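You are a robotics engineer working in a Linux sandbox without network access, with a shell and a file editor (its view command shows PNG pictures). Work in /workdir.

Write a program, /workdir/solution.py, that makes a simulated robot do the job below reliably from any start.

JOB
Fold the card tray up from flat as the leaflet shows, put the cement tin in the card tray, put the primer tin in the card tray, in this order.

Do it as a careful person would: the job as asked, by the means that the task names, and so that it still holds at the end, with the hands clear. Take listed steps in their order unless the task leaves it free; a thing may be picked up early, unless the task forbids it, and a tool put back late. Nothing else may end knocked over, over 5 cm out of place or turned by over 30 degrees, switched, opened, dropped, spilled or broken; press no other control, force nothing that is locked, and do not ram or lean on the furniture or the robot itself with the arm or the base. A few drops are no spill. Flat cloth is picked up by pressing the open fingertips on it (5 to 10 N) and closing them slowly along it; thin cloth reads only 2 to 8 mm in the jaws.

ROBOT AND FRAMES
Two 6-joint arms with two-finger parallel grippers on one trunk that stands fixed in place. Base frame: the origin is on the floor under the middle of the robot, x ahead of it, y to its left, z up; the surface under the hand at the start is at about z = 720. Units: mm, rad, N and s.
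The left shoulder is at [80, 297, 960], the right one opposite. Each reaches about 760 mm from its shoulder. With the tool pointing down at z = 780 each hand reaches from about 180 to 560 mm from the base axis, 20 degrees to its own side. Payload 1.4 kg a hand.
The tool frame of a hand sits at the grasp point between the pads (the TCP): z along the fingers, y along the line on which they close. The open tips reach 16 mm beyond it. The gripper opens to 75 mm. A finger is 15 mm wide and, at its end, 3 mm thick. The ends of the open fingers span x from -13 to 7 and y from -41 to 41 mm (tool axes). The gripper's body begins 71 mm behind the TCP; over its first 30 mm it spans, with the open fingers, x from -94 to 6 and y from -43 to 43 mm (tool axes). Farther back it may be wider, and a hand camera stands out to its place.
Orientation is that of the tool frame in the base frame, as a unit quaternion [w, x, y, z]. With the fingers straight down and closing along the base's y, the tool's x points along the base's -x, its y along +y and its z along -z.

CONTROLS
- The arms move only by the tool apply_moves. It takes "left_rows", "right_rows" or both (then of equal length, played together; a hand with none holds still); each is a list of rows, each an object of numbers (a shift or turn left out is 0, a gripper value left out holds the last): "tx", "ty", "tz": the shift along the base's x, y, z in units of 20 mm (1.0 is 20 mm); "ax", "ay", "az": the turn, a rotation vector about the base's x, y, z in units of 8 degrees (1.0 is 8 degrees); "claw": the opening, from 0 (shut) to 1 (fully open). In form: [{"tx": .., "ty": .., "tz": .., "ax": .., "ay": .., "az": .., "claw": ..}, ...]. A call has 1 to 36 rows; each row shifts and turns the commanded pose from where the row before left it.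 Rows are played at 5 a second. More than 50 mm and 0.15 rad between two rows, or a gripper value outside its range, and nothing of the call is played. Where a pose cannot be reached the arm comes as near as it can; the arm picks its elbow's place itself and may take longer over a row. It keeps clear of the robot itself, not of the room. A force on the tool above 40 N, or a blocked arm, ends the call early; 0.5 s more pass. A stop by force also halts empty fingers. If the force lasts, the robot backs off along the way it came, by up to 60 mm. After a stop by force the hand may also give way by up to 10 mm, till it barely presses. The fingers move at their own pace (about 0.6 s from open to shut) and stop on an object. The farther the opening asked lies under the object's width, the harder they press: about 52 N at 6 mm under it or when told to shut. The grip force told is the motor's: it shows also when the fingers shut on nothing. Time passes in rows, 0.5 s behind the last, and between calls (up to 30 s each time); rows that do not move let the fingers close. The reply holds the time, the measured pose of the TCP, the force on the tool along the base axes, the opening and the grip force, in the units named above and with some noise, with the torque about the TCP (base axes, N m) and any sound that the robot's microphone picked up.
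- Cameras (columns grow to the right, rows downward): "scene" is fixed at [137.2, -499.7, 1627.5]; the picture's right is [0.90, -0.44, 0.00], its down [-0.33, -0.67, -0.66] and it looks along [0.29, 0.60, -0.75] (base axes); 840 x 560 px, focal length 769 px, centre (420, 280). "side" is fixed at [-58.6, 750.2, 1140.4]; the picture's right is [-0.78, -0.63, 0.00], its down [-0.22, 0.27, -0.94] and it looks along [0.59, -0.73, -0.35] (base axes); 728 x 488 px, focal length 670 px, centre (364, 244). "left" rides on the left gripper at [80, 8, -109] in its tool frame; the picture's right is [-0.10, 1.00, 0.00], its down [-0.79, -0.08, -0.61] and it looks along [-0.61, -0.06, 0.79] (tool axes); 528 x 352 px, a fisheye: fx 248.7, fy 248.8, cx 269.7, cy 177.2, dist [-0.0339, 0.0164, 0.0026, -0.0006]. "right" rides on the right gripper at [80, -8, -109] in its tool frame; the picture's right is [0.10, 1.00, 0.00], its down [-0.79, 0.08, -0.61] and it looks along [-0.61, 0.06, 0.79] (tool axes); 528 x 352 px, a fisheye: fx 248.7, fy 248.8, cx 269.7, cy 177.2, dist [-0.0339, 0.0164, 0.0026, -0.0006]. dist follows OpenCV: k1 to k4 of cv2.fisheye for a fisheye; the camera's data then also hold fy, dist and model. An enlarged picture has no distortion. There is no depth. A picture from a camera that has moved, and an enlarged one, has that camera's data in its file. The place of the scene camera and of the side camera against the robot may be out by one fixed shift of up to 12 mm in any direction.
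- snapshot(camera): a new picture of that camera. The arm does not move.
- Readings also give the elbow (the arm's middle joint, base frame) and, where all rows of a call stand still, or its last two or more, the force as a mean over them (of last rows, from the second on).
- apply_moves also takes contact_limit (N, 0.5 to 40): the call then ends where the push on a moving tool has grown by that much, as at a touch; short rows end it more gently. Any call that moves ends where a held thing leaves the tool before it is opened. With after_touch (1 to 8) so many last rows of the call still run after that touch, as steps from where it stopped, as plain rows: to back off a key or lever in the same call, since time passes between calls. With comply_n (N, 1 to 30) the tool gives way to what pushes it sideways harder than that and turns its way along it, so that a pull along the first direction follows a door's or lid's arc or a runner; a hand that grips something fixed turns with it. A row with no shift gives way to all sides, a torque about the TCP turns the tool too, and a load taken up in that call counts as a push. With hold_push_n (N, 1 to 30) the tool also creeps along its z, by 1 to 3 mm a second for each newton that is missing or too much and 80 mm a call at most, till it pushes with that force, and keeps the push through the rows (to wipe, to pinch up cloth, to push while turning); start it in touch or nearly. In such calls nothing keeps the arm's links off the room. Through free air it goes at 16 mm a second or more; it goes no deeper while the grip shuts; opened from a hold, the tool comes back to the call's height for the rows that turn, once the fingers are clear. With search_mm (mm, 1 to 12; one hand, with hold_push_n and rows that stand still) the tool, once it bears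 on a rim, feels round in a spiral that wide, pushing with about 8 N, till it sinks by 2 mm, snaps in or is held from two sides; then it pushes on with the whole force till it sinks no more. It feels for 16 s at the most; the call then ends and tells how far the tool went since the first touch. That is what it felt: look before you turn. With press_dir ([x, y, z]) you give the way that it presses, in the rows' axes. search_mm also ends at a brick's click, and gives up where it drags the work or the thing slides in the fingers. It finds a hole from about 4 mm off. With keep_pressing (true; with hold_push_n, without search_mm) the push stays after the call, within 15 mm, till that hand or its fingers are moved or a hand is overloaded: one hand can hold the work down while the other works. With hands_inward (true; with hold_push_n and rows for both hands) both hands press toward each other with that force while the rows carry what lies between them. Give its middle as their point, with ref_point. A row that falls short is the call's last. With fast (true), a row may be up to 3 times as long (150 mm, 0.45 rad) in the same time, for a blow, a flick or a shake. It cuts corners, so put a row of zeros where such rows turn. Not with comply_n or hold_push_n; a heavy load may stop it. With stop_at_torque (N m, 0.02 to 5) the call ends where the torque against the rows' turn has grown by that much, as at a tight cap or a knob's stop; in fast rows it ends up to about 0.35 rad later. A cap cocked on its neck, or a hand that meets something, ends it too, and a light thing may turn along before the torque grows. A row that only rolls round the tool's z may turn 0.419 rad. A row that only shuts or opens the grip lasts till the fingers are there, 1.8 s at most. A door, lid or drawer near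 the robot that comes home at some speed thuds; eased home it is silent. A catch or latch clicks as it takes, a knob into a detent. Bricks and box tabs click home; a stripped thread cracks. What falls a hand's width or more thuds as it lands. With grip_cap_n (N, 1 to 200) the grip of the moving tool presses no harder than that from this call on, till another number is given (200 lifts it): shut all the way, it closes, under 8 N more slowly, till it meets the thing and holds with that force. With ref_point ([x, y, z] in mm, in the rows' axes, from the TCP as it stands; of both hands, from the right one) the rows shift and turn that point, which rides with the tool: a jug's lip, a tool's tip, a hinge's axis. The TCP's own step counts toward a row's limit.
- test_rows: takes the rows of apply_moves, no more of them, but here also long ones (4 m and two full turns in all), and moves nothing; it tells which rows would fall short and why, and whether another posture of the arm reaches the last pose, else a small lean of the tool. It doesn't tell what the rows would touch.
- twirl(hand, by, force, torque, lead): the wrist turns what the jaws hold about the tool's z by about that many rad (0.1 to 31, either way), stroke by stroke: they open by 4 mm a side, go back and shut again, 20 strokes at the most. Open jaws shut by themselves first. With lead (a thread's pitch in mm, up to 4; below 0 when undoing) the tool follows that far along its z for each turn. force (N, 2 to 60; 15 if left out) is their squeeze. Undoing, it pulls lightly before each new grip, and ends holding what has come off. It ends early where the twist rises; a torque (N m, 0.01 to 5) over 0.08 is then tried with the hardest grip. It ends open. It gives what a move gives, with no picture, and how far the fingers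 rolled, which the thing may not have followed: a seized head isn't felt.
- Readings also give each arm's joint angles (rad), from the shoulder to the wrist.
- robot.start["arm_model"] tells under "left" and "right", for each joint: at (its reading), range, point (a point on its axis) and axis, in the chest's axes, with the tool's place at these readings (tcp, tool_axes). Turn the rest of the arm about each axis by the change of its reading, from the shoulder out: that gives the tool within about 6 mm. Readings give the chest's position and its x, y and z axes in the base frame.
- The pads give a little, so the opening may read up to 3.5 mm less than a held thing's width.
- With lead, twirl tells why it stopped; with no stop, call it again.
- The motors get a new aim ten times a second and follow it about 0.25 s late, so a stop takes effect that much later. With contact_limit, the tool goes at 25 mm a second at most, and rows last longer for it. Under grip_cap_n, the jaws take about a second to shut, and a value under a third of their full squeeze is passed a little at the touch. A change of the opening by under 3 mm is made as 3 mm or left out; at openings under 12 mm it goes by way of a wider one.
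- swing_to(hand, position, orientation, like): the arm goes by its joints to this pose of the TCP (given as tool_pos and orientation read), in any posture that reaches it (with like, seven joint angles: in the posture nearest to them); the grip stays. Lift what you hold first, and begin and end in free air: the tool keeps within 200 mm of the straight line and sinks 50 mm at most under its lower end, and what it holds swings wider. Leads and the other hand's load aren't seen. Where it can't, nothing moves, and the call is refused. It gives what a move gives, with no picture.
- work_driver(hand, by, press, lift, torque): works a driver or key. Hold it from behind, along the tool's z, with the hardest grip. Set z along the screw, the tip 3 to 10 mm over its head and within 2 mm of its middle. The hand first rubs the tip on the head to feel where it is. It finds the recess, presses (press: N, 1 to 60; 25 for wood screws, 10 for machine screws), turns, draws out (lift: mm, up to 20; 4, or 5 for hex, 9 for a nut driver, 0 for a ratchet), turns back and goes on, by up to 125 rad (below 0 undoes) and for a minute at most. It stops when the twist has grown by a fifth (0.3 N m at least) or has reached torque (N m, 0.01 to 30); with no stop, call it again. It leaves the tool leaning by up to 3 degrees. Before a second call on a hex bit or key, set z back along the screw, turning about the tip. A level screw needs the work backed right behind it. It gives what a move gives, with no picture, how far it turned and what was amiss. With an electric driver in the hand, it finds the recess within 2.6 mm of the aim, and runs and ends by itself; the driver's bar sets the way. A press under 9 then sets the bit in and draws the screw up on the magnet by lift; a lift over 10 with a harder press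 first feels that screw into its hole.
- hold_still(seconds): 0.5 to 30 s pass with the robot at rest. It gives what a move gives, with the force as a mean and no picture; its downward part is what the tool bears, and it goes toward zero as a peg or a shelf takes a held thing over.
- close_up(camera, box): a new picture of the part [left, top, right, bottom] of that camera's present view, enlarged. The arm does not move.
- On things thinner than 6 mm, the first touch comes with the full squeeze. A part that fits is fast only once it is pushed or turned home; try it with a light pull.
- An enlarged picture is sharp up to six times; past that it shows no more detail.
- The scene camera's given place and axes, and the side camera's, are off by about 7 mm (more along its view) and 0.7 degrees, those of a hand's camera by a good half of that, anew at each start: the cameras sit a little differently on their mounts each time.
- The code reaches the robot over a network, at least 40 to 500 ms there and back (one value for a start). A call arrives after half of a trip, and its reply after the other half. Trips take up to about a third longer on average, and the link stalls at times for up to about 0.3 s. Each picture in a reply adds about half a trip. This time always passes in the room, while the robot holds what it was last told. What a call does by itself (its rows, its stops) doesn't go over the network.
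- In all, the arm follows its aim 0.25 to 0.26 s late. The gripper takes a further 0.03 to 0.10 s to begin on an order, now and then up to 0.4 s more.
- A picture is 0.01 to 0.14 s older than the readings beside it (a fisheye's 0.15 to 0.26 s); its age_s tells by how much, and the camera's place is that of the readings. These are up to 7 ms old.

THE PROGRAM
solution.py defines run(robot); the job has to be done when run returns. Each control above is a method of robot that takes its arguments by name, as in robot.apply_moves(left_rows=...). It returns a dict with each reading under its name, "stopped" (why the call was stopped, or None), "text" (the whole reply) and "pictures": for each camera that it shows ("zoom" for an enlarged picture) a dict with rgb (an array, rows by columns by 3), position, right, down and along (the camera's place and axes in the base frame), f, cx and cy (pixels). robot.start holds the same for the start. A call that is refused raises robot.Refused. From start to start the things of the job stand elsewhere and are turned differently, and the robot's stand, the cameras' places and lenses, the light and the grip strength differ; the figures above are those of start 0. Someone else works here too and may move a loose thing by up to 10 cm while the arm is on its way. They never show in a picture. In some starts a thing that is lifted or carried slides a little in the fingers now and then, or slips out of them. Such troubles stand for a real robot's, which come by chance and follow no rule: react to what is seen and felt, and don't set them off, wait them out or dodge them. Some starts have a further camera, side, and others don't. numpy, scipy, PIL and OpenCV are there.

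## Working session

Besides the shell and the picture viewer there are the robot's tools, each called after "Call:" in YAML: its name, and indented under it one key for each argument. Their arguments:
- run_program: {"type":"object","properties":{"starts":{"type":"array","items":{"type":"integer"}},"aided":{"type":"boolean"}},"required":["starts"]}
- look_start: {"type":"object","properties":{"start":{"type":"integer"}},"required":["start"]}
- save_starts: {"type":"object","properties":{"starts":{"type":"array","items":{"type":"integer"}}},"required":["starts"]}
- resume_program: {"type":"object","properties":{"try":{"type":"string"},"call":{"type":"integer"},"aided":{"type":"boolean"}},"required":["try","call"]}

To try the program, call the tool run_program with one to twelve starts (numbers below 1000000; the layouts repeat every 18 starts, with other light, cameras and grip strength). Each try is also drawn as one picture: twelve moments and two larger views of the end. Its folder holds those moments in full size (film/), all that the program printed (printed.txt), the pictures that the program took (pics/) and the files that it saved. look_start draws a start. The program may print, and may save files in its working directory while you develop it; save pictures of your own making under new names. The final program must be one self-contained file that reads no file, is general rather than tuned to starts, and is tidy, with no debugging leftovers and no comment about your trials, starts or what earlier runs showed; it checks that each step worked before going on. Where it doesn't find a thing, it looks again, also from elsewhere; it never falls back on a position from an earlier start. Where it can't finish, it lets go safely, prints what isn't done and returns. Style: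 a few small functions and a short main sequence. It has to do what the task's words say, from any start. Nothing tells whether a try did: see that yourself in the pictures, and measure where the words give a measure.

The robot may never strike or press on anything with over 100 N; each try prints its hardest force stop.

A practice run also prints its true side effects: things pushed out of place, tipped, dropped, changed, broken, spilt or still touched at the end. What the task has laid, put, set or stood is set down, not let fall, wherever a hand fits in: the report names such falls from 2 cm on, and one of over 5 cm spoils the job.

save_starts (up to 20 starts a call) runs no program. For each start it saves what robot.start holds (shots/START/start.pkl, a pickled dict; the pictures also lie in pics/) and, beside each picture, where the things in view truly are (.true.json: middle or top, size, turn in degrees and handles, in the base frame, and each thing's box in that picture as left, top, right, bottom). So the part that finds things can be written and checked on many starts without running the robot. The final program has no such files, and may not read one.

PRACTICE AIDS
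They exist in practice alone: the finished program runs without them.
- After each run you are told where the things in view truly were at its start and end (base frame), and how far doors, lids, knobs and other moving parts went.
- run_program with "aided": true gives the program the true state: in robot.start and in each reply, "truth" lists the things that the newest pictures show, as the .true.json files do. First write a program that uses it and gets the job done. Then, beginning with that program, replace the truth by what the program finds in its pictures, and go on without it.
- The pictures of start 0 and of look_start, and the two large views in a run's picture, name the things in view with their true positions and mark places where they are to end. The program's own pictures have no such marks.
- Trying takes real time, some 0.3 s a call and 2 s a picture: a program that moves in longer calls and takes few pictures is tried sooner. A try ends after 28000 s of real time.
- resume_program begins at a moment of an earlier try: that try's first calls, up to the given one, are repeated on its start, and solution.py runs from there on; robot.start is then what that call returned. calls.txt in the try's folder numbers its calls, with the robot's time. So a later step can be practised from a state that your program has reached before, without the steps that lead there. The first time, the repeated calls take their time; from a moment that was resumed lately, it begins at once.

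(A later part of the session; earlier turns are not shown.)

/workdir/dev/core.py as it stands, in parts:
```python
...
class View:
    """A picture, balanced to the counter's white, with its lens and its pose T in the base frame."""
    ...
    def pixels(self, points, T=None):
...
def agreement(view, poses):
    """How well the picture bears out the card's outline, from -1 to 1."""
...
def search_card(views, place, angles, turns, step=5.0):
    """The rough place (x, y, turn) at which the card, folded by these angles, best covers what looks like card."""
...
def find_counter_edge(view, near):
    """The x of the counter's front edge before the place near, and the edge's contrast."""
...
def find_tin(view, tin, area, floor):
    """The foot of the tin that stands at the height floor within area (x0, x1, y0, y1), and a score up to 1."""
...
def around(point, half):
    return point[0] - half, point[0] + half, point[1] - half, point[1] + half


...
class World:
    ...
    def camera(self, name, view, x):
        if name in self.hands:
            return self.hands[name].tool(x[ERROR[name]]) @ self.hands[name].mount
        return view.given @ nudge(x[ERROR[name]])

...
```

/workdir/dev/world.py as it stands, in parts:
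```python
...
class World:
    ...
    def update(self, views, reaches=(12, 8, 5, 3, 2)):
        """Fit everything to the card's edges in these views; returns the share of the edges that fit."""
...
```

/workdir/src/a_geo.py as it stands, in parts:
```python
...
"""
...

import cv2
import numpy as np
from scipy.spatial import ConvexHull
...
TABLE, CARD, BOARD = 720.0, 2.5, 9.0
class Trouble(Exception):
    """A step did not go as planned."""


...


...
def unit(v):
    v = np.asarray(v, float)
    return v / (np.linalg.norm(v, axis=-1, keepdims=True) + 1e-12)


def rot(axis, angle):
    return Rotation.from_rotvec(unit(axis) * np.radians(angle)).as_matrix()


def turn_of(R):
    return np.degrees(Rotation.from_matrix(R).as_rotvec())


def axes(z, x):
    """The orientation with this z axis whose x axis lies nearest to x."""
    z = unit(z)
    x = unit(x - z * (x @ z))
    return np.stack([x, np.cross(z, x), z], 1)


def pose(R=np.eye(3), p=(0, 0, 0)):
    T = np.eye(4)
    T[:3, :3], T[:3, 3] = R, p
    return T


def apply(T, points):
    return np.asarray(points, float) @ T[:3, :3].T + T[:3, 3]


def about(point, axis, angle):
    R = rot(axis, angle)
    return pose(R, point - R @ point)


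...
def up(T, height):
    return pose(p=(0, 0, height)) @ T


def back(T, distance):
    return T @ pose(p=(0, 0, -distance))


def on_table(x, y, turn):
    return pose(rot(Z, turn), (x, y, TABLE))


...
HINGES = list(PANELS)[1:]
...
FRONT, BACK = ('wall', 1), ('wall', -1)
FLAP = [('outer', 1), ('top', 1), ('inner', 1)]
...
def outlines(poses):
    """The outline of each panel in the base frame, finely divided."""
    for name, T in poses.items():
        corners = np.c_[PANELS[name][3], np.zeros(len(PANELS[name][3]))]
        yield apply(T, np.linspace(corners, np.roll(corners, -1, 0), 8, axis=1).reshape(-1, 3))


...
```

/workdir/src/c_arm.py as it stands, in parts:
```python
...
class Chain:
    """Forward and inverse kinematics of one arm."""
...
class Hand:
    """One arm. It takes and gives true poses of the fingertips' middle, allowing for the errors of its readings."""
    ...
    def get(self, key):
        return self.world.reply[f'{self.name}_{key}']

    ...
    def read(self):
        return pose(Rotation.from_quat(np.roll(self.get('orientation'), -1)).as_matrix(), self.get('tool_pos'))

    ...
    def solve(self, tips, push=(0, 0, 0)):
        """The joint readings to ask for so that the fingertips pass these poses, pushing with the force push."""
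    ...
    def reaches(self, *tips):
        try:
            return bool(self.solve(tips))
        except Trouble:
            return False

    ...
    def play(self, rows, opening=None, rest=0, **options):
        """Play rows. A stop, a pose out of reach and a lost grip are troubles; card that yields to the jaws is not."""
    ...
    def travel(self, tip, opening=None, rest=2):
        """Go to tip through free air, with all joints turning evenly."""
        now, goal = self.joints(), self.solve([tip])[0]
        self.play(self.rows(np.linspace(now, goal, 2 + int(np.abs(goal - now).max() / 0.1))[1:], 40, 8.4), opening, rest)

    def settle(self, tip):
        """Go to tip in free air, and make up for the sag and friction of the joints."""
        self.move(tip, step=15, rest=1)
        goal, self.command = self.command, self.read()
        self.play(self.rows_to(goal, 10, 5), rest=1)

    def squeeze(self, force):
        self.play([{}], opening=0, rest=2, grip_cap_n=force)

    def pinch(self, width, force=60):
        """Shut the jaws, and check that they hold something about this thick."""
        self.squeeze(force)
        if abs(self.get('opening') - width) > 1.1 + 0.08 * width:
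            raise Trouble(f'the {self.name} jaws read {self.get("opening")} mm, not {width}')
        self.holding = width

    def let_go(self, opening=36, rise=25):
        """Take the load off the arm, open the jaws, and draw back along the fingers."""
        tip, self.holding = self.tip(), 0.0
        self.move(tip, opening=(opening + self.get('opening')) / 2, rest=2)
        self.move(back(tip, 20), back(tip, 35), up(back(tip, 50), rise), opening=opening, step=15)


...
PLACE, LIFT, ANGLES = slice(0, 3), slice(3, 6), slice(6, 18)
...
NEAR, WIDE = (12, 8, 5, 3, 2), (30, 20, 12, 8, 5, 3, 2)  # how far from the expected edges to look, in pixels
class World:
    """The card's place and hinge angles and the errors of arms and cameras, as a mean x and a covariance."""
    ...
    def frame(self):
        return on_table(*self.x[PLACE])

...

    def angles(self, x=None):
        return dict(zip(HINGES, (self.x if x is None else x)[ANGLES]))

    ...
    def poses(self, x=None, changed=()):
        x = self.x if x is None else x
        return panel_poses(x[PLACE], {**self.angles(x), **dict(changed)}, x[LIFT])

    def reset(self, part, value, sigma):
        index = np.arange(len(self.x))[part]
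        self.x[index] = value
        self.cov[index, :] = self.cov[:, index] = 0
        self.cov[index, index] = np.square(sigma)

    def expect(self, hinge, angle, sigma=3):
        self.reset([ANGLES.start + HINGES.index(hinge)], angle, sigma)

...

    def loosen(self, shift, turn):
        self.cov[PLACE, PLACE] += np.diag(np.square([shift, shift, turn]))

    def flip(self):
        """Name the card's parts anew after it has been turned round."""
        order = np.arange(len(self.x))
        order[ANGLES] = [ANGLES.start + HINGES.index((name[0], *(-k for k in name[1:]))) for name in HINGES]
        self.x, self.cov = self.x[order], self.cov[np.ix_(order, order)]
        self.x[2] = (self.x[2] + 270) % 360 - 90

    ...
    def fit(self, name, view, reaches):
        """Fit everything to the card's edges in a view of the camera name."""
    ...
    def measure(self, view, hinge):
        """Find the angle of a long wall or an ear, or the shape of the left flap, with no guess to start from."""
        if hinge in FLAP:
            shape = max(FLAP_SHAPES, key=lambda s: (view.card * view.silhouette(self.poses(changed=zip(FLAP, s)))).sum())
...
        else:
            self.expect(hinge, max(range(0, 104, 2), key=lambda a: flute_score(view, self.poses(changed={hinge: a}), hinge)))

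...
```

View /workdir/start0/pics/000_scene.png

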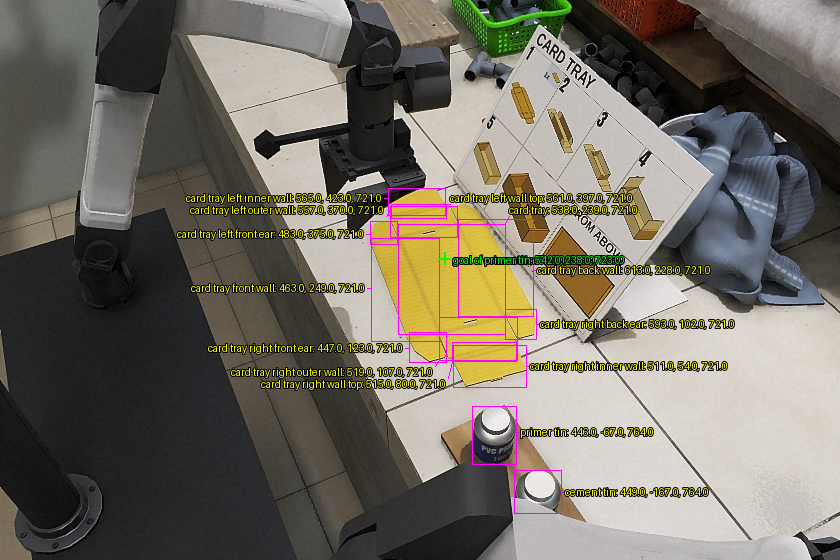

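```bash
cd /workdir; cat > src/d_steps.py <<'EOF'
# ---------------------------------------------------------------- finding and moving the card

DOWN = axes(-Z, -X)
LAYER, END_WALL, TIN = 2.1, 8.8, 51.0  # what the jaws read on the card, on a finished end wall and on a tin


def find_card(w):
    """Find the flat blank and the counter's front edge."""
    for x in (290, 255, 325):
        w.left.travel(pose(DOWN, (x, 260, 900)), 75)
        views = {name: w.view(name) for name in [*w.fixed, 'left']}
        w.reset(PLACE, search_card(views.values(), w.x[PLACE], {}, range(0, 180, 3)), (20, 20, 8))
        for name, view in views.items():
            w.fit(name, view, WIDE)
        w.edge, contrast = find_counter_edge(views['left'], w.x[PLACE])
        if contrast > 0.5 and agreement(views['left'], w.poses()) > 0.5:
            return
    raise Trouble('the card or the edge of the counter is not to be seen')


def find_again(w):
    """Look for the card from above, and measure its folds anew."""
    w.left.travel(pose(DOWN, (np.clip(w.x[0] - 120, 290, 400), np.clip(w.x[1], 100, 520), 900)), 75)
    views = [w.view(name) for name in [*w.fixed, 'left']]
    w.reset(PLACE, search_card(views, w.x[PLACE], w.angles(), w.x[2] + np.arange(-45, 46, 3)), (15, 15, 6))
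    w.reset(LIFT, 0, 0.01)
    for hinge in HINGES:
        w.expect(hinge, w.angle(hinge), 10 if w.angle(hinge) > 10 else 1)
    w.look('left', WIDE)


def inspect(w, end, measure=(), u=130, h=100):
    """Look at one end of the tray from over its middle line."""
    w.left.travel(w.frame() @ pose(axes(-Z, -end * X), (end * u, 0, h)), 75)
    w.look('left', WIDE, measure)


def between(A, B, share):
    turn = turn_of(B[:3, :3] @ A[:3, :3].T)
    return pose(rot(turn, share * np.linalg.norm(turn)) @ A[:3, :3], A[:3, 3] + share * (B - A)[:3, 3])


def drag(w, goal, spots):
    """Slide the card toward the frame goal with the open fingertips pressed on it. They slip a quarter of the way."""
    def path(spot):
        return [between(w.frame(), goal, share) @ spot for share in np.linspace(0, 1.35, 7)]
    hand, press = w.left, -10 * Z
    spots = [pose(axes(-Z, Y), (u, v, CARD)) for u, v in spots]
    spot = next((s for s in spots if hand.reaches(up(path(s)[0], 60), *path(s), up(path(s)[-1], 70))), spots[-1])
    hand.move(up(path(spot)[0], 60), opening=75, rest=2)
    w.look('left')
    tips = path(spot)
    hand.settle(up(tips[0], 5))
    hand.move(tips[0], push=press / 5, step=4)
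    hand.move(tips[0], push=press, step=8)
    hand.move(*tips[1:], step=10, angle=4, rest=2, push=press + 5 * unit((tips[-1] - tips[0])[:3, 3]))
    tip = hand.tip()
    w.place_at(between(w.frame(), tip @ np.linalg.inv(spot), 1 / 1.35))
    w.loosen(10, 4)
    hand.move(tip, push=press, step=10)
    hand.move(up(tip, 5), up(tip, 70), rest=2)
    w.look('left', WIDE)


def wall_at(frame, angle):
    """The pose of the front wall at this angle, with the floor at frame."""
    return up(frame, CARD / 2) @ about(51.5 * Y, X, angle)


def on_wall(u, height, lean=0, side=1):
    """The fingertips' pose astride a long wall, in that panel's frame."""
    return pose(axes(-side * Y, -X) @ rot(Y, lean), (u, side * (51.5 + height), 0))


def pinch_flat_wall(w):
    """Slide the card till its front wall overhangs the counter, and take that wall by its faces. Gives the grip."""
    hand, goal, slope = w.left, on_table(w.edge + 42, 480, 90), 38
    for _ in range(7):
        miss = apply(w.frame() - goal, (70, 0, 0))
        if abs(miss[0]) < 10 and abs(miss[1]) < 25 and abs(w.x[2] - 90) < 6:
            break
        drag(w, goal, [(0, v) for v in (15 if w.angle(BACK) > 30 else 0, 30, 60)] + [(80, 60), (-80, 60)])
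    else:
        raise Trouble('the card does not slide to the edge')

    def jaws(below=0.0, behind=0.0):
        R = (wall_at(w.frame(), slope) @ on_wall(70, 0, 10))[:3, :3]
        return pose(R, apply(w.frame(), (70, 50.5, 10.5))) @ pose(p=(0, below, -behind))
    hand.travel(wall_at(w.frame(), 90) @ on_wall(70, 100, 10), 75, rest=0)
    hand.move(wall_at(w.frame(), 60) @ on_wall(70, 90, 10), jaws(12, 60), rest=2)
    w.look('left')
    hand.move(jaws(12, 5), step=15)
    hand.settle(jaws(4))
    hand.move(jaws(), step=5)
    hand.pinch(LAYER)
    w.x[:2] = apply(w.frame(), -13 * Y)[:2]
    w.expect(FRONT, slope - 2, 4)
    w.loosen(6, 2)
    w.reset(LIFT, (1, 1, 0), (3, 2, 0.5))
    w.look('left', WIDE)
    u, v, _ = apply(np.linalg.inv(w.poses()[FRONT]), hand.tip()[:3, 3])
    w.reset(LIFT, 0, 0.01)
    return on_wall(u, v - 51.5, 10)


def take(w, panel, grip, changed=()):
    """Bring the left hand's fingers down over a standing panel, and shut them on it. Gives the grip."""
    def target(distance):
        return back(w.poses(changed=changed)[panel] @ grip, distance)
    w.left.travel(target(65), 40)
    w.look('left')
    w.left.move(target(10), step=15)
    w.left.settle(target(0))
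    w.left.pinch(LAYER)
    return grip


def carry(w, grip, stations, press):
    """Lead the held front wall through stations (x, y, turn, the wall's angle), pressing the card on the counter."""
    now, tips = np.r_[w.x[PLACE], w.angle(FRONT)], []
    for station in np.array(stations, float):
        count = int(max(1, np.abs(station - now)[2:].max() / 7))
        tips += [wall_at(on_table(*s[:3]), s[3]) @ grip for s in np.linspace(now, station, count + 1)[1:]]
        now = station
    try:
        w.left.move(*tips, step=15, angle=7.9, rest=1, push=-press * Z)
    finally:
        wall = w.left.tip() @ np.linalg.inv(grip)
        w.expect(FRONT, np.degrees(np.arctan2(wall[2, 1], wall[2, 2])))
        w.place_at(wall @ np.linalg.inv(wall_at(np.eye(4), w.angle(FRONT))))


def set_free(w, angle):
    """Let go of the front wall, which springs back to about this angle."""
    w.expect(FRONT, angle, 6)
    w.loosen(6, 3)
    w.left.let_go()


def work_x(w):
    return max(395, w.edge + 70)


def bring(w, y, turn, end, via=()):
    """Slide the tray by its front wall to a place along the counter, unless it is there."""
    if np.linalg.norm(w.x[:2] - (work_x(w), y)) > 30 or abs(w.x[2] - turn) > 12:
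        grip, angle = take(w, FRONT, on_wall(0, 17)), w.angle(FRONT)
        carry(w, grip, [(*place, min(90, angle + 3)) for place in (*via, (work_x(w), y, turn))], 1)
        set_free(w, angle)
        inspect(w, end)


# ---------------------------------------------------------------- folding

def raise_wall(w):
    """Take the front wall and bend it past upright. Gives the grip."""
    if w.angle(FRONT) > 30:
        return take(w, FRONT, on_wall(60, 15, 10))
    grip = pinch_flat_wall(w)
    carry(w, grip, [(w.edge + 70, 480, 90, 45)], 1)
    carry(w, grip, [(*w.x[:2], 90, 111)], 5)
    return grip


def fold_first_wall(w):
    """Crease the front wall as far as it bends, since it springs back by half, and turn it to the back."""
    if w.angle(BACK) < 70:
        grip, edge = raise_wall(w), w.edge
        via = [s for s in ((edge + 20, 440, 45, 85), (edge + 10, 380, 0, 85)) if s[2] < w.x[2]]
        carry(w, grip, [(*w.x[PLACE], 85), *via, (edge + 63, 400, -45, 90)], 2)
        carry(w, grip, [(*w.x[:2], -45, 154)], 10)
        carry(w, grip, [(*w.x[:2], -45, 84)], 1)
        carry(w, grip, [(edge + 42, 480, -90, 84)], 0)
        set_free(w, 76)
        w.flip()
        inspect(w, -1, u=60)


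def fold_second_wall(w):
    grip = raise_wall(w)
    carry(w, grip, [(*w.x[PLACE], 85), (w.edge + 70, 300, 90, 85)], 2)
    carry(w, grip, [(*w.x[:2], 90, 128)], 8)
    carry(w, grip, [(*w.x[:2], 90, 85), (work_x(w), 380, 82, 72)], 1)
    set_free(w, 66)
    inspect(w, -1)
    check(w.angle(FRONT) > 55, 'the long wall does not stay up')


def fold_ear(w, end, side):
    """Pinch an ear and roll it inward, far past square, with its wall held upright."""
    ear, wall = ('ear', end, side), ('wall', side)
    grip = pose(axes(-side * Y, -side * end * X) @ rot(Y, 0 if side > 0 else -20),
                (end * (136 if side > 0 else 141), side * 68.5, 0))
    bring(w, *((380, 82) if end < 0 else (260, 98)), end)
    rest, start = w.angle(wall), w.angle(ear)
    lean = rest if side > 0 else 86

    def joints(angle, upright, press):
        tip = w.poses(changed={wall: lean + (88 - lean) * np.clip(upright, 0, 1), ear: angle})[ear] @ grip
        return w.left.solve([tip], -press * Z)[0]
    take(w, ear, grip, {wall: lean})
    there = [joints(a, (a - start) / 40, np.interp(a, (0, 90), (3, 12))) for a in np.linspace(start, 158, 16)[1:]]
    w.expect(ear, 80, 10)
    w.left.play(w.left.rows(there, 25, 7.9), rest=3)
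    w.left.play(w.left.rows([joints(a, (a - 88) / 22, 2) for a in np.linspace(148, 88, 7)], 25, 7.9), rest=1)
    w.left.let_go(30)
    w.expect(wall, rest, 4)
    w.loosen(6, 4)
    inspect(w, end, [ear])
    check(w.angle(ear) > 70, 'the ear does not stay folded')


def clamp(w, h, width, force):
    """Take the tray's right end with the right hand, the jaws along the tray. Gives the grip in the tray's frame."""
    def at(height):
        return w.frame() @ pose(rot(X, -42) @ axes(-Z, Y), (-105.5, -12, height))
    w.right.travel(at(110), 45)
    w.look('right', (45, *WIDE))
    for height in (60, 25):
        w.right.move(at(height), step=15, rest=2)
        w.look('right')
    w.right.settle(at(h))
    w.right.pinch(width, force)
    return np.linalg.inv(w.frame()) @ w.right.tip()


def tip_tray(w, hold, tilt, press):
    """With the right hand, raise the tray's left end or press it down."""
    w.right.move(w.frame() @ about(-108.3 * X, -Y, tilt) @ hold, step=8, angle=4, rest=1, push=-press * Z)


def at_flap(w, u, h, tilt=50, opening=0):
    """The left hand with its jaws along the tray, leaning outward, and the tip of its leading finger at (u, h)."""
    return w.frame() @ pose(rot(Y, tilt) @ axes(-Z, Y), (u, 10, h)) @ pose(p=(0, opening / 2, 0))


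def sweep(w, stations):
    """Lead the finger through stations (u, h, tilt, opening, push along u, push along h), making up for its lag."""
    lag = np.zeros(3)
    for u, h, tilt, opening, along, upward in stations:
        goal = at_flap(w, u, h, tilt, opening)
        w.left.move(pose(p=lag) @ goal, opening=opening, step=8, angle=5, rest=1, push=w.frame()[:3, :3] @ (along, 0, upward))
        lag += 0.7 * (goal - w.left.tip())[:3, 3]


def raise_flap(w, hold):
    """Get a finger under the left flap and crease it over the ears."""
    if w.angle(FLAP[0]) < 35:
        w.left.travel(at_flap(w, 250, 70), 0, rest=0)
        tip_tray(w, hold, 11, 2)
        w.left.move(at_flap(w, 222, 12), step=12)
        w.left.settle(at_flap(w, 183, 10))
        w.left.move(at_flap(w, 178, 24), step=8)
        tip_tray(w, hold, 0, 3)
        tip_tray(w, hold, -3, 8)
        w.expect_flap((48, 27, 3), 8)
        sweep(w, [(168, 45, 50, 10, -1, 1), (150, 64, 50, 25, -1.5, 0.7), (122, 76, 50, 38, -2, 0),
                  (90, 72, 50, 38, -3.5, -1), (77, 58, 33, 38, -3.5, -2.5)])
        w.left.move(*[at_flap(w, u, h, 50, 38) for u, h in ((100, 74), (135, 76), (175, 80), (185, 130))], step=12)
        tip_tray(w, hold, 0, 2)
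        w.loosen(3, 2)
    inspect(w, 1, FLAP[:1], h=115)
    check(w.angle(FLAP[0]) > 35, 'the flap does not stay up')


def straighten(w, side):
    """Set a long wall upright. Its right ear slides along in the eased clamp, which then keeps it there."""
    wall = ('wall', side)
    grip = take(w, wall, on_wall(50 if side < 0 else 68, 18, 0, side))

    def at(angle):
        return w.poses(changed={wall: angle})[wall] @ grip
    w.right.squeeze(25)
    w.left.move(at(w.angle(wall)), push=-6 * Z, step=8)
    w.left.move(at(90), at(100), push=-10 * Z, angle=3, step=8, rest=3)
    w.right.squeeze(60)
    w.left.move(at(92), rest=1)
    w.left.let_go()
    w.expect(wall, 91)
    w.loosen(2, 1)
    inspect(w, 1, h=115)


def roll_flap(w, hold):
    """Roll the flap over the ears, squeeze it till its tab clicks into the floor, and press its top level."""
    def on_top(h):
        return w.frame() @ pose(DOWN, (103, 0, h))
    hand, clicks = w.left, w.clicks
    tip_tray(w, hold, -3, 8)
    hand.travel(at_flap(w, 185, 130, 50, 25), 25)
    w.look('left')
    hand.settle(at_flap(w, 180, 72, 50, 25))
    w.expect_flap((50, 55, 33), 10)
    sweep(w, [(150, 64, 50, 25, -1.5, 0.7), (122, 76, 50, 38, -2, 0), (98, 68, 50, 38, -3.5, -1),
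              (90, 56, 40, 30, -3.5, -5), (88, 46, 25, 26, -3, -9), (72, 42, 20, 42, -4, -4),
              (70, 26, 8, 42, -3, -4), (74, 12, 0, 38, -2, -2)])
    for opening in (28, 22, 16, 12):
        hand.move(at_flap(w, 110.5 - opening, 12, 0, opening), opening=opening, step=5, rest=2)
    hand.play(hand.rows(hand.solve([at_flap(w, 101, 12, 0, 9)]), 5, 7), opening=0, rest=5, grip_cap_n=25)
    hand.let_go()
    check(w.clicks > clicks, 'the tab did not click')
    w.expect_flap((90, 88, 92), 1)
    for side in (1, -1):
        w.expect(('wall', side), 89, 2)
        w.expect(('ear', 1, side), 89, 1)
    hand.travel(on_top(75), 30, rest=0)
    hand.settle(on_top(57))
    hand.move(on_top(51), push=-14 * Z, step=6, rest=2)
    hand.move(on_top(55), on_top(100))
    w.right.let_go(30, 40)
    w.right.travel(pose(DOWN, (330, -150, 960)), rest=0)
    w.loosen(4, 2)
    inspect(w, 1, FLAP[:1])
    check(w.angle(FLAP[0]) > 80, 'the end wall sprang open')


def close_first_end(w):
    """The right hand clamps both right ears, so that the long walls stay upright while the left end is closed."""
    carry(w, take(w, FRONT, on_wall(68, 20)), [(work_x(w) + 10, 270, 110, 86)], 1)
    w.loosen(4, 3)
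    hold = clamp(w, 9, LAYER, 60)
    w.left.let_go()
    raise_flap(w, hold)
    for side in (-1, 1, -1):
        if w.angle(('wall', side)) < 85:
            straighten(w, side)
    check(min(w.angle(FRONT), w.angle(BACK)) > 82, 'the long walls do not stay upright')
    roll_flap(w, hold)


def turn_round(w):
    bring(w, 270, -70, -1, via=[(w.edge + 110, 300, 20)] * int(w.x[2] > 20))
    w.flip()


def close_second_end(w):
    bring(w, 270, 110, 1)
    hold = clamp(w, 14, END_WALL, 35)
    raise_flap(w, hold)
    roll_flap(w, hold)


# ---------------------------------------------------------------- the tins

HAND_PARTS = [((80, -8, -125), 24), ((40, -8, -115), 15), *[((0, side * y, z), 8) for side in (1, -1)
                                                           for y, z in ((38, -5), (42, -35), (52, -70))]]


def at_tin(foot, azimuth, tilt):
    """The fingertips' pose round the upper part of a tin, reaching for it from this azimuth."""
    return pose(rot(Z, azimuth), foot) @ pose(rot(Y, -tilt) @ DOWN, (10, 0, 30))


def clears(tip, feet):
    """Whether the open hand and its camera keep off the tins that stand at these places."""
    gaps = [np.hypot(max(0, np.hypot(x, y) - 26), max(0, z - 70)) - radius
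            for point, radius in HAND_PARTS for x, y, z in apply(tip, point) - np.reshape(feet, (-1, 3))]
    return min(gaps, default=99) > 10


def choose_azimuth(w, foot, tilt, others):
    """The azimuth nearest to the arm's own direction from which the right hand can work at foot, or None."""
    radial = np.degrees(np.arctan2(foot[1] + 300, foot[0] - 60))
    for swing in sorted(range(-60, 61, 10), key=abs):
        tip = at_tin(foot, radial + swing, tilt)
        if clears(tip, others) and w.right.reaches(back(tip, 100), up(tip, -8), up(tip, 85)):
            return radial + swing
    return None


def spot_tin(w, view, tin, area):
    """Note where the view shows a tin standing in area, on the board or the counter. Tells whether it does."""
    foot, score = max((find_tin(view, tin, area, TABLE + floor) for floor in (BOARD, 0)), key=lambda found: found[1])
    if score > 0.3:
        w.tins[tin] = foot
    return score > 0.3


def find_tins(w, tins):
    for place in ((330, -150, 960), (400, -40, 940), (330, -300, 940), (450, -200, 900)):
        w.right.travel(pose(DOWN, place), 75)
        view = w.view('right')
        tins = [tin for tin in tins if not spot_tin(w, view, tin, (w.edge, 740, -440, 200))]
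        if not tins:
            return
    raise Trouble(f'the {tins[0]} tin is not to be seen')


def pick_tin(w, tin, spot, waiting):
    """Take a tin with the steepest hand that reaches both it and its spot in the tray. Gives that tilt."""
    hand = w.right
    find_tins(w, waiting)
    others = [foot for name, foot in w.tins.items() if name != tin]
    for tilt in range(25, 46, 5):
        azimuth = choose_azimuth(w, w.tins[tin], tilt, others)
        if azimuth is not None and choose_azimuth(w, spot, tilt, others) is not None:
            break
    else:
        raise Trouble(f'the {tin} tin is out of reach')
    for move, distance in ((hand.travel, 100), (hand.move, 55)):
        move(back(at_tin(w.tins[tin], azimuth, tilt), distance), opening=75, rest=2)
        check(spot_tin(w, w.view('right'), tin, around(w.tins[tin], 25)), f'the {tin} tin is not where it was')
    tip = at_tin(w.tins[tin], azimuth, tilt)
    hand.settle(back(tip, 30))
    hand.move(tip, step=10, rest=1)
    hand.pinch(TIN, 40)
    return tilt


def put_tin(w, tin, u, waiting):
    """Stand a tin in the tray, at u along its middle line."""
    def spot():
        return apply(w.frame(), (u, 0, CARD))
    hand = w.right
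    if not hand.holding:
        bring(w, 195, 100, 1)
        w.left.travel(pose(DOWN, (330, 470, 920)), rest=0)
        w.tilt = pick_tin(w, tin, spot(), waiting)
        hand.move(up(hand.tip(), 90), step=12)
    azimuth = choose_azimuth(w, spot(), w.tilt, [foot for name, foot in w.tins.items() if name != tin])
    check(azimuth is not None, 'the tray is out of reach')
    hand.travel(up(at_tin(spot(), azimuth, w.tilt), 90))
    w.loosen(4, 2)
    w.look('right', WIDE)
    tip = at_tin(spot(), azimuth, w.tilt)
    hand.settle(up(tip, 62))
    hand.settle(up(tip, 12))
    hand.move(up(tip, -4), step=5, rest=2)
    hand.let_go(68, 30)
    hand.move(up(back(tip, 70), 90), rest=2)
    w.tins[tin], score = find_tin(w.view('right'), tin, around(spot(), 30), TABLE + CARD)
    check(score > 0.1, f'the {tin} tin is not seen standing in the tray')


# ---------------------------------------------------------------- the job

def stand_clear(w):
    """Let go of the card and take the hands up and away. A held tin is only lifted."""
    for hand, y in ((w.left, 470), (w.right, -150)):
        with suppress(Trouble):
            if hand.holding < TIN and hand.tip()[2, 3] < TABLE + 90:
                hand.let_go(max(36, hand.get('opening')))
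        with suppress(Trouble):
            hand.move(up(hand.tip(), max(0, TABLE + 150 - hand.tip()[2, 3])))
        with suppress(Trouble):
            if not hand.holding:
                hand.travel(pose(DOWN, (330, y, 940)), rest=0)


def attempt(w, step, *arguments):
    """Do a step. After a trouble, stand clear, look for the card again and try anew. Tells whether it got done."""
    for count in range(5):
        try:
            if count and step is not find_card:
                find_again(w)
            step(w, *arguments)
            return True
        except (Trouble, w.robot.Refused) as trouble:
            print(f'{step.__name__}: {trouble}')
            stand_clear(w)
    return False


STEPS = [(find_card,), (fold_first_wall,), (fold_second_wall,),
         (fold_ear, -1, -1), (fold_ear, -1, 1), (fold_ear, 1, -1), (fold_ear, 1, 1),
         (close_first_end,), (turn_round,), (close_second_end,),
         (put_tin, 'cement', 35, ['cement', 'primer']), (put_tin, 'primer', -48, ['primer'])]


def run(robot):
    w = World(robot)
    for index, step in enumerate(STEPS):
        if not attempt(w, *step):
            print('Not done:', ', '.join(step.__name__ for step, *_ in STEPS[index:]))
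            return
    stand_clear(w)
EOF
python3 - <<'EOF'
import re
p='/workdir/src/a_geo.py'; s=open(p).read()
s=s.replace('import cv2\n','from contextlib import suppress\n\nimport cv2\n',1)
s=s.replace('''    """A step did not go as planned."""
''','''    """A step did not go as planned."""


def check(condition, trouble):
    if not condition:
        raise Trouble(trouble)
''')
open(p,'w').write(s)
p='/workdir/src/c_arm.py'; s=open(p).read()
s=s.replace('''    def angles(self, x=None):''','''    def place_at(self, frame):
        self.x[PLACE] = *frame[:2, 3], np.degrees(np.arctan2(frame[1, 0], frame[0, 0]))

    def angles(self, x=None):''')
s=s.replace('''    def loosen(self''','''    def expect_flap(self, shape, sigma):
        for hinge, angle in zip(FLAP, shape):
            self.expect(hinge, angle, sigma)

    def loosen(self''')
s=s.replace('''            for part, angle in zip(FLAP, shape):
                self.expect(part, angle, 5 if 0 < shape[0] < 90 else 1)
''','''            self.expect_flap(shape, 5 if 0 < shape[0] < 90 else 1)
''')
open(p,'w').write(s)
EOF
cat > src/hooks.py <<'EOF'


# ================================================================ DEV HOOKS (not in the final program)
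import pickle, base64, time, traceback
np.set_printoptions(precision=1, suppress=True, linewidth=200)
_call, _look, _attempt, _view = World.call, World.look, attempt, World.view
def log(*a):
    with open('log.txt', 'a') as f: print(*a, file=f)
def short(n): return n[0][0] + ''.join('+' if k > 0 else '-' for k in n[1:])
def est(w): return f"{w.x[:3]} " + ' '.join(f"{short(n)}={w.angle(n):.0f}" for n in HINGES if abs(w.angle(n)) > 2)
def true(w):
    T = getattr(w, 'truth', {}); t = T.get('card tray', {})
    s = ' '.join(''.join(a[0] for a in n.split()[2:]) + '=%d' % t['now'] for n, t in sorted(T.items()) if 'now' in t and abs(t['now']) > 3)
    return f"{np.array(t.get('centre', [0])).astype(int)} {t.get('yaw')} t{t.get('tilt')} {s}" if T else ''
def state(w):
    d = {k: v for k, v in w.__dict__.items() if k not in ('robot', 'reply', 'hands', 'left', 'right', 'last')}
    hands = {h: {k: (v.__dict__ if k == 'chain' else v) for k, v in a.__dict__.items() if k != 'world'} for h, a in w.hands.items()}
    return pickle.dumps((d, hands, {k: v for k, v in w.reply.items() if k not in ('pictures', 'text', 'truth')}))
def revive(blob, robot=None):
    d, hands, reply = pickle.loads(blob)
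    w = World.__new__(World); w.__dict__.update(d); w.robot = robot; w.hands = {}; w.reply = reply
    for h, a in hands.items():
        hand = w.hands[h] = Hand.__new__(Hand); hand.__dict__.update(a); hand.world = w
        hand.chain = Chain.__new__(Chain); hand.chain.__dict__.update(a['chain'])
    w.left, w.right = w.hands.values()
    return w
def call(w, control, **arguments):
    reply = _call(w, control, **arguments)
    w.n = getattr(w, 'n', 0) + 1
    if reply.get('truth'): w.truth = {**getattr(w, 'truth', {}), **{t['name']: t for t in reply['truth']}}
    for h in w.hands:
        if h + '_rows' in arguments:
            rows = arguments[h + '_rows']; t = np.linalg.inv(w.frame()) @ w.hands[h].tip()
            log(w.n, f"{reply['time']:.0f}s", h[0], len(rows), [round(r['claw'] * 75) for r in rows if 'claw' in r] or '', '->', t[:3, 3].round(), (t[:3, 2] * 57.3).round(), 'F', np.round(reply[h + '_wrist_force']), 'o', reply[h + '_opening'], (reply['stopped'] or '')[:70])
    for l in reply['text'].split('\n'):
        if control == 'apply_moves' and not l.startswith(('stops so', 'time', 'left_', 'right_', 'chest', 'left joints', 'right joints', 'truth', 'stopped')): log('   NOTE', l[:200])
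    if control == 'apply_moves' and WATCH and getattr(w, 'step', '') in WATCH:
        r = w.robot.test_rows(left_rows=[{}]); w.n += 1
        if r.get('truth'): w.truth = {t['name']: t for t in r['truth']}; log('      true', true(w))
    return reply
def view(w, name):
    v = w.last = _view(w, name)
    pic = dict(v.lens); pic['rgb'] = cv2.imencode('.png', pic['rgb'])[1]
    pickle.dump((name, pic, state(w)), open(f'v{w.n:03d}.pkl', 'wb'))
    return v
def draw(v, poses, scale=2):
    im = cv2.resize(v.lens['rgb'][..., ::-1], None, fx=scale, fy=scale, interpolation=cv2.INTER_CUBIC)
    for line in outlines(poses):
        cv2.polylines(im, [np.round((np.clip(v.pixels(line), -3000, 3000) + 0.5) * scale - 0.5).astype(np.int32)], True, (255, 0, 255), 1)
    return im
def look(w, name, reaches=NEAR, measure=()):
    before = w.x.copy(); t = time.process_time()
    try:
        v = _look(w, name, reaches, measure); tag = ''
        return v
    except Trouble:
        tag = 'FAILED'; raise
    finally:
        v = w.last; cv2.imwrite(f'v{w.n:03d}.jpg', draw(v, w.poses()))
        log(w.n, 'LOOK', name[0], tag, f'agree {agreement(v, w.poses()):.2f} cpu {time.process_time() - t:.1f}', est(w), '| true', true(w))
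def attempt(w, step, *arguments):
    w.step = step.__name__; log('=====', step.__name__, arguments)
    ok = _attempt(w, step, *arguments)
    print(step.__name__, *arguments[:2], 'ok' if ok else 'FAILED', f"call {w.n} {w.reply['time']:.0f}s", *([true(w)] if VERBOSE else []))
    return ok
_stand_clear = stand_clear
def stand_clear(w):
    log('   stand clear', traceback.format_exc().strip().split('\n')[-1]); _stand_clear(w)
World.call, World.look, World.view = call, look, view
CK, LAST, WATCH, VERBOSE = None, 99, (), False
def run(robot):
    w, first = (revive(base64.b64decode(CK[1]), robot), CK[0]) if CK else (World(robot), 0)
    w.reply = robot.start
    for index, step in list(enumerate(STEPS))[first:LAST + 1]:
        if not attempt(w, *step): return
        open(f'ck{index + 1}.pkl', 'wb').write(state(w))
    if LAST > 20: stand_clear(w)
EOF
cat > build.sh <<'EOF'
#!/bin/bash
# build.sh final | build.sh [-c runs/X/ckN.pkl] ['python lines to append']
cd /workdir
python3 - "$@" <<'PY'
import sys, base64, re
a = sys.argv[1:]
s = '\n\n\n'.join(open(f'src/{n}.py').read().strip('\n') for n in ('a_geo', 'b_vis', 'c_arm', 'd_steps')) + '\n'
if a[:1] != ['final']:
    s += open('src/hooks.py').read()
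    open('dev/core.py', 'w').write(s)
    if a[:1] == ['-c']:
        s += f"CK = ({re.search(r'ck([0-9]+)', a[1]).group(1)}, '{base64.b64encode(open(a[1], 'rb').read()).decode()}')\n"; a = a[2:]
    s += '\n'.join(a) + '\n'
open('solution.py', 'w').write(s)
PY
python3 -m py_compile solution.py; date
EOF
chmod +x build.sh; ./build.sh; wc -l src/*.py
```

```text
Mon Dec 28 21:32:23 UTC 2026
  148 src/a_geo.py
  213 src/b_vis.py
  267 src/c_arm.py
  476 src/d_steps.py
   77 src/hooks.py
 1181 total
```

```bash
cd /workdir; cat > dev/t_new.py <<'EOF'
import sys, pickle, json, time
sys.path.insert(0, '/workdir/dev')
from core import *
class Rb:
    class Refused(Exception): pass
for s in map(int, sys.argv[1:]):
    r = Rb(); r.start = pickle.load(open(f'/workdir/shots/{s}/start.pkl', 'rb'))
    T = {}
    import glob
    for f in glob.glob(f'/workdir/shots/{s}/pics/*.true.json'):
        j = json.load(open(f)); T.update({t['name']: t for t in (j if isinstance(j, list) else j.get('things', j))})
    t0 = time.time()
    w = World(r)
    views = {n: View(r.start['pictures'][n]) for n in [*w.fixed, 'left']}
    views['left'].T = w.camera('left', views['left'], w.x)
    p = search_card(views.values(), w.x[PLACE], {}, range(0, 180, 3)); t1 = time.time()
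    w.reset(PLACE, p, (20, 20, 8))
    for n, v in views.items(): w.fit(n, v, WIDE)
    print(s, T['card tray']['centre'], T['card tray']['yaw'], p, w.x[:3], [round(agreement(v, w.poses()), 2) for v in views.values()], w.left.mount[:3, 3], w.right.mount[:3, 3], f'{t1 - t0:.1f} {time.time() - t1:.1f}')
EOF
python3 dev/t_new.py $(seq 0 17)
```

```text
0 [538.0, 239.0, 721.0] -98.0 [545. 225.  81.] [535.  235.9  81.8] [np.float32(0.9), np.float32(0.99), np.float32(0.99)] [  74.7    4.9 -105.4] [  80.7   -2.7 -115.2] 0.7 0.5
1 [427.0, 320.0, 721.0] -101.0 [440. 325.  78.] [432.3 330.3  78.6] [np.float32(0.98), np.float32(0.99), np.float32(0.99)] [  83.9    9.5 -112.5] [  82.7   -6.8 -109.3] 0.7 0.5
2 [470.0, 183.0, 721.0] -90.0 [480. 180.  90.] [476.9 179.3  89.7] [np.float32(0.99), np.float32(0.99), np.float32(0.98)] [  83.7    8.6 -108.8] [  79.6   -6.2 -109.4] 0.7 0.5
3 [515.0, 175.0, 721.0] -96.0 [525. 205.  84.] [519.8 170.   84.2] [np.float32(0.99), np.float32(0.98), np.float32(0.98)] [  78.7    9.6 -108.7] [  76.1   -6.3 -104.3] 0.6 0.5
4 [406.0, 227.0, 721.0] -74.0 [410. 225. 105.] [414.2 231.5 106.4] [np.float32(0.87), np.float32(0.98), np.float32(0.99)] [  82.9   10.2 -108.4] [  79.6   -8.2 -105.8] 0.6 0.5
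5 [393.0, 189.0, 721.0] -105.0 [400. 150.  75.] [393.9 179.   74.4] [np.float32(0.95), np.float32(0.98), np.float32(0.99)] [  79.7    9.4 -112.1] [  81.2   -5.7 -111.8] 0.7 0.5
6 [444.0, 86.0, 721.0] -84.0 [440.  95.  96.] [440.7  91.   95.9] [np.float32(0.96), np.float32(0.99), np.float32(0.99)] [  77.9    8.7 -103.4] [  79.3   -3.5 -106. ] 0.7 0.5
7 [465.0, 178.0, 721.0] -77.0 [475. 175. 102.] [464.3 178.3 103.4] [np.float32(0.91), np.float32(0.99), np.float32(0.99)] [  75.6    4.  -107.1] [  79.3   -8.2 -111.6] 0.6 0.5
8 [448.0, 215.0, 721.0] 112.0 [450. 210. 111.] [449.3 212.2 111.6] [np.float32(0.99), np.float32(0.99), np.float32(0.99)] [  78.6    9.4 -108.8] [  80.6   -7.4 -103.2] 0.6 0.5
9 [387.0, 292.0, 721.0] 64.0 [385. 295.  66.] [391.4 289.9  64.4] [np.float32(0.98), np.float32(0.98), np.float32(0.99)] [  87.3    7.2 -115.7] [  77.    -9.3 -111.2] 0.6 0.4
10 [383.0, 128.0, 721.0] -105.0 [395. 115.  75.] [385.5 124.4  75.3] [np.float32(0.97), np.float32(0.99), np.float32(0.99)] [  83.4    8.  -113.7] [  87.5   -9.6 -115.3] 0.6 0.5
11 [466.0, 311.0, 721.0] -99.0 [475. 310.  81.] [467.  313.7  80.9] [np.float32(0.99), np.float32(0.99), np.float32(0.99)] [  84.9   11.4 -107.8] [  78.2   -7.6 -109.5] 0.6 0.5
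12 [483.0, 283.0, 721.0] -82.0 [495. 270.  99.] [485.6 281.6  98.4] [np.float32(0.94), np.float32(0.99), np.float32(0.98)] [  78.4    8.  -110. ] [  79.9   -6.1 -110.5] 0.6 0.5
13 [442.0, 273.0, 721.0] -95.0 [450. 290.  84.] [445.7 277.3  85.7] [np.float32(0.96), np.float32(0.99), np.float32(0.99)] [ 72.1  10.4 -99.2] [  87.5   -8.2 -109.9] 0.6 0.5
14 [377.0, 121.0, 721.0] -110.0 [385. 100.  69.] [390.7 115.4  69.6] [np.float32(0.9), np.float32(0.98), np.float32(0.99)] [  84.6    8.2 -113. ] [  73.8   -5.9 -107.3] 0.6 0.5
15 [382.0, 384.0, 721.0] 106.0 [385. 380. 105.] [384.6 389.6 105.8] [np.float32(0.82), np.float32(0.99), np.float32(0.99)] [  79.     3.9 -109.7] [  82.3   -5.9 -105.4] 0.6 0.5
16 [488.0, 136.0, 721.0] -65.0 [490. 130. 114.] [489.2 140.2 114.6] [np.float32(0.99), np.float32(0.99), np.float32(0.99)] [  80.1    8.3 -111.4] [  85.1   -9.  -112.2] 0.6 0.4
17 [421.0, 262.0, 721.0] -91.0 [430. 255.  90.] [427.6 266.3  89. ] [np.float32(0.98), np.float32(0.99), np.float32(0.99)] [  76.2    5.4 -103.6] [  77.1   -8.3 -110.8] 0.6 0.5
```

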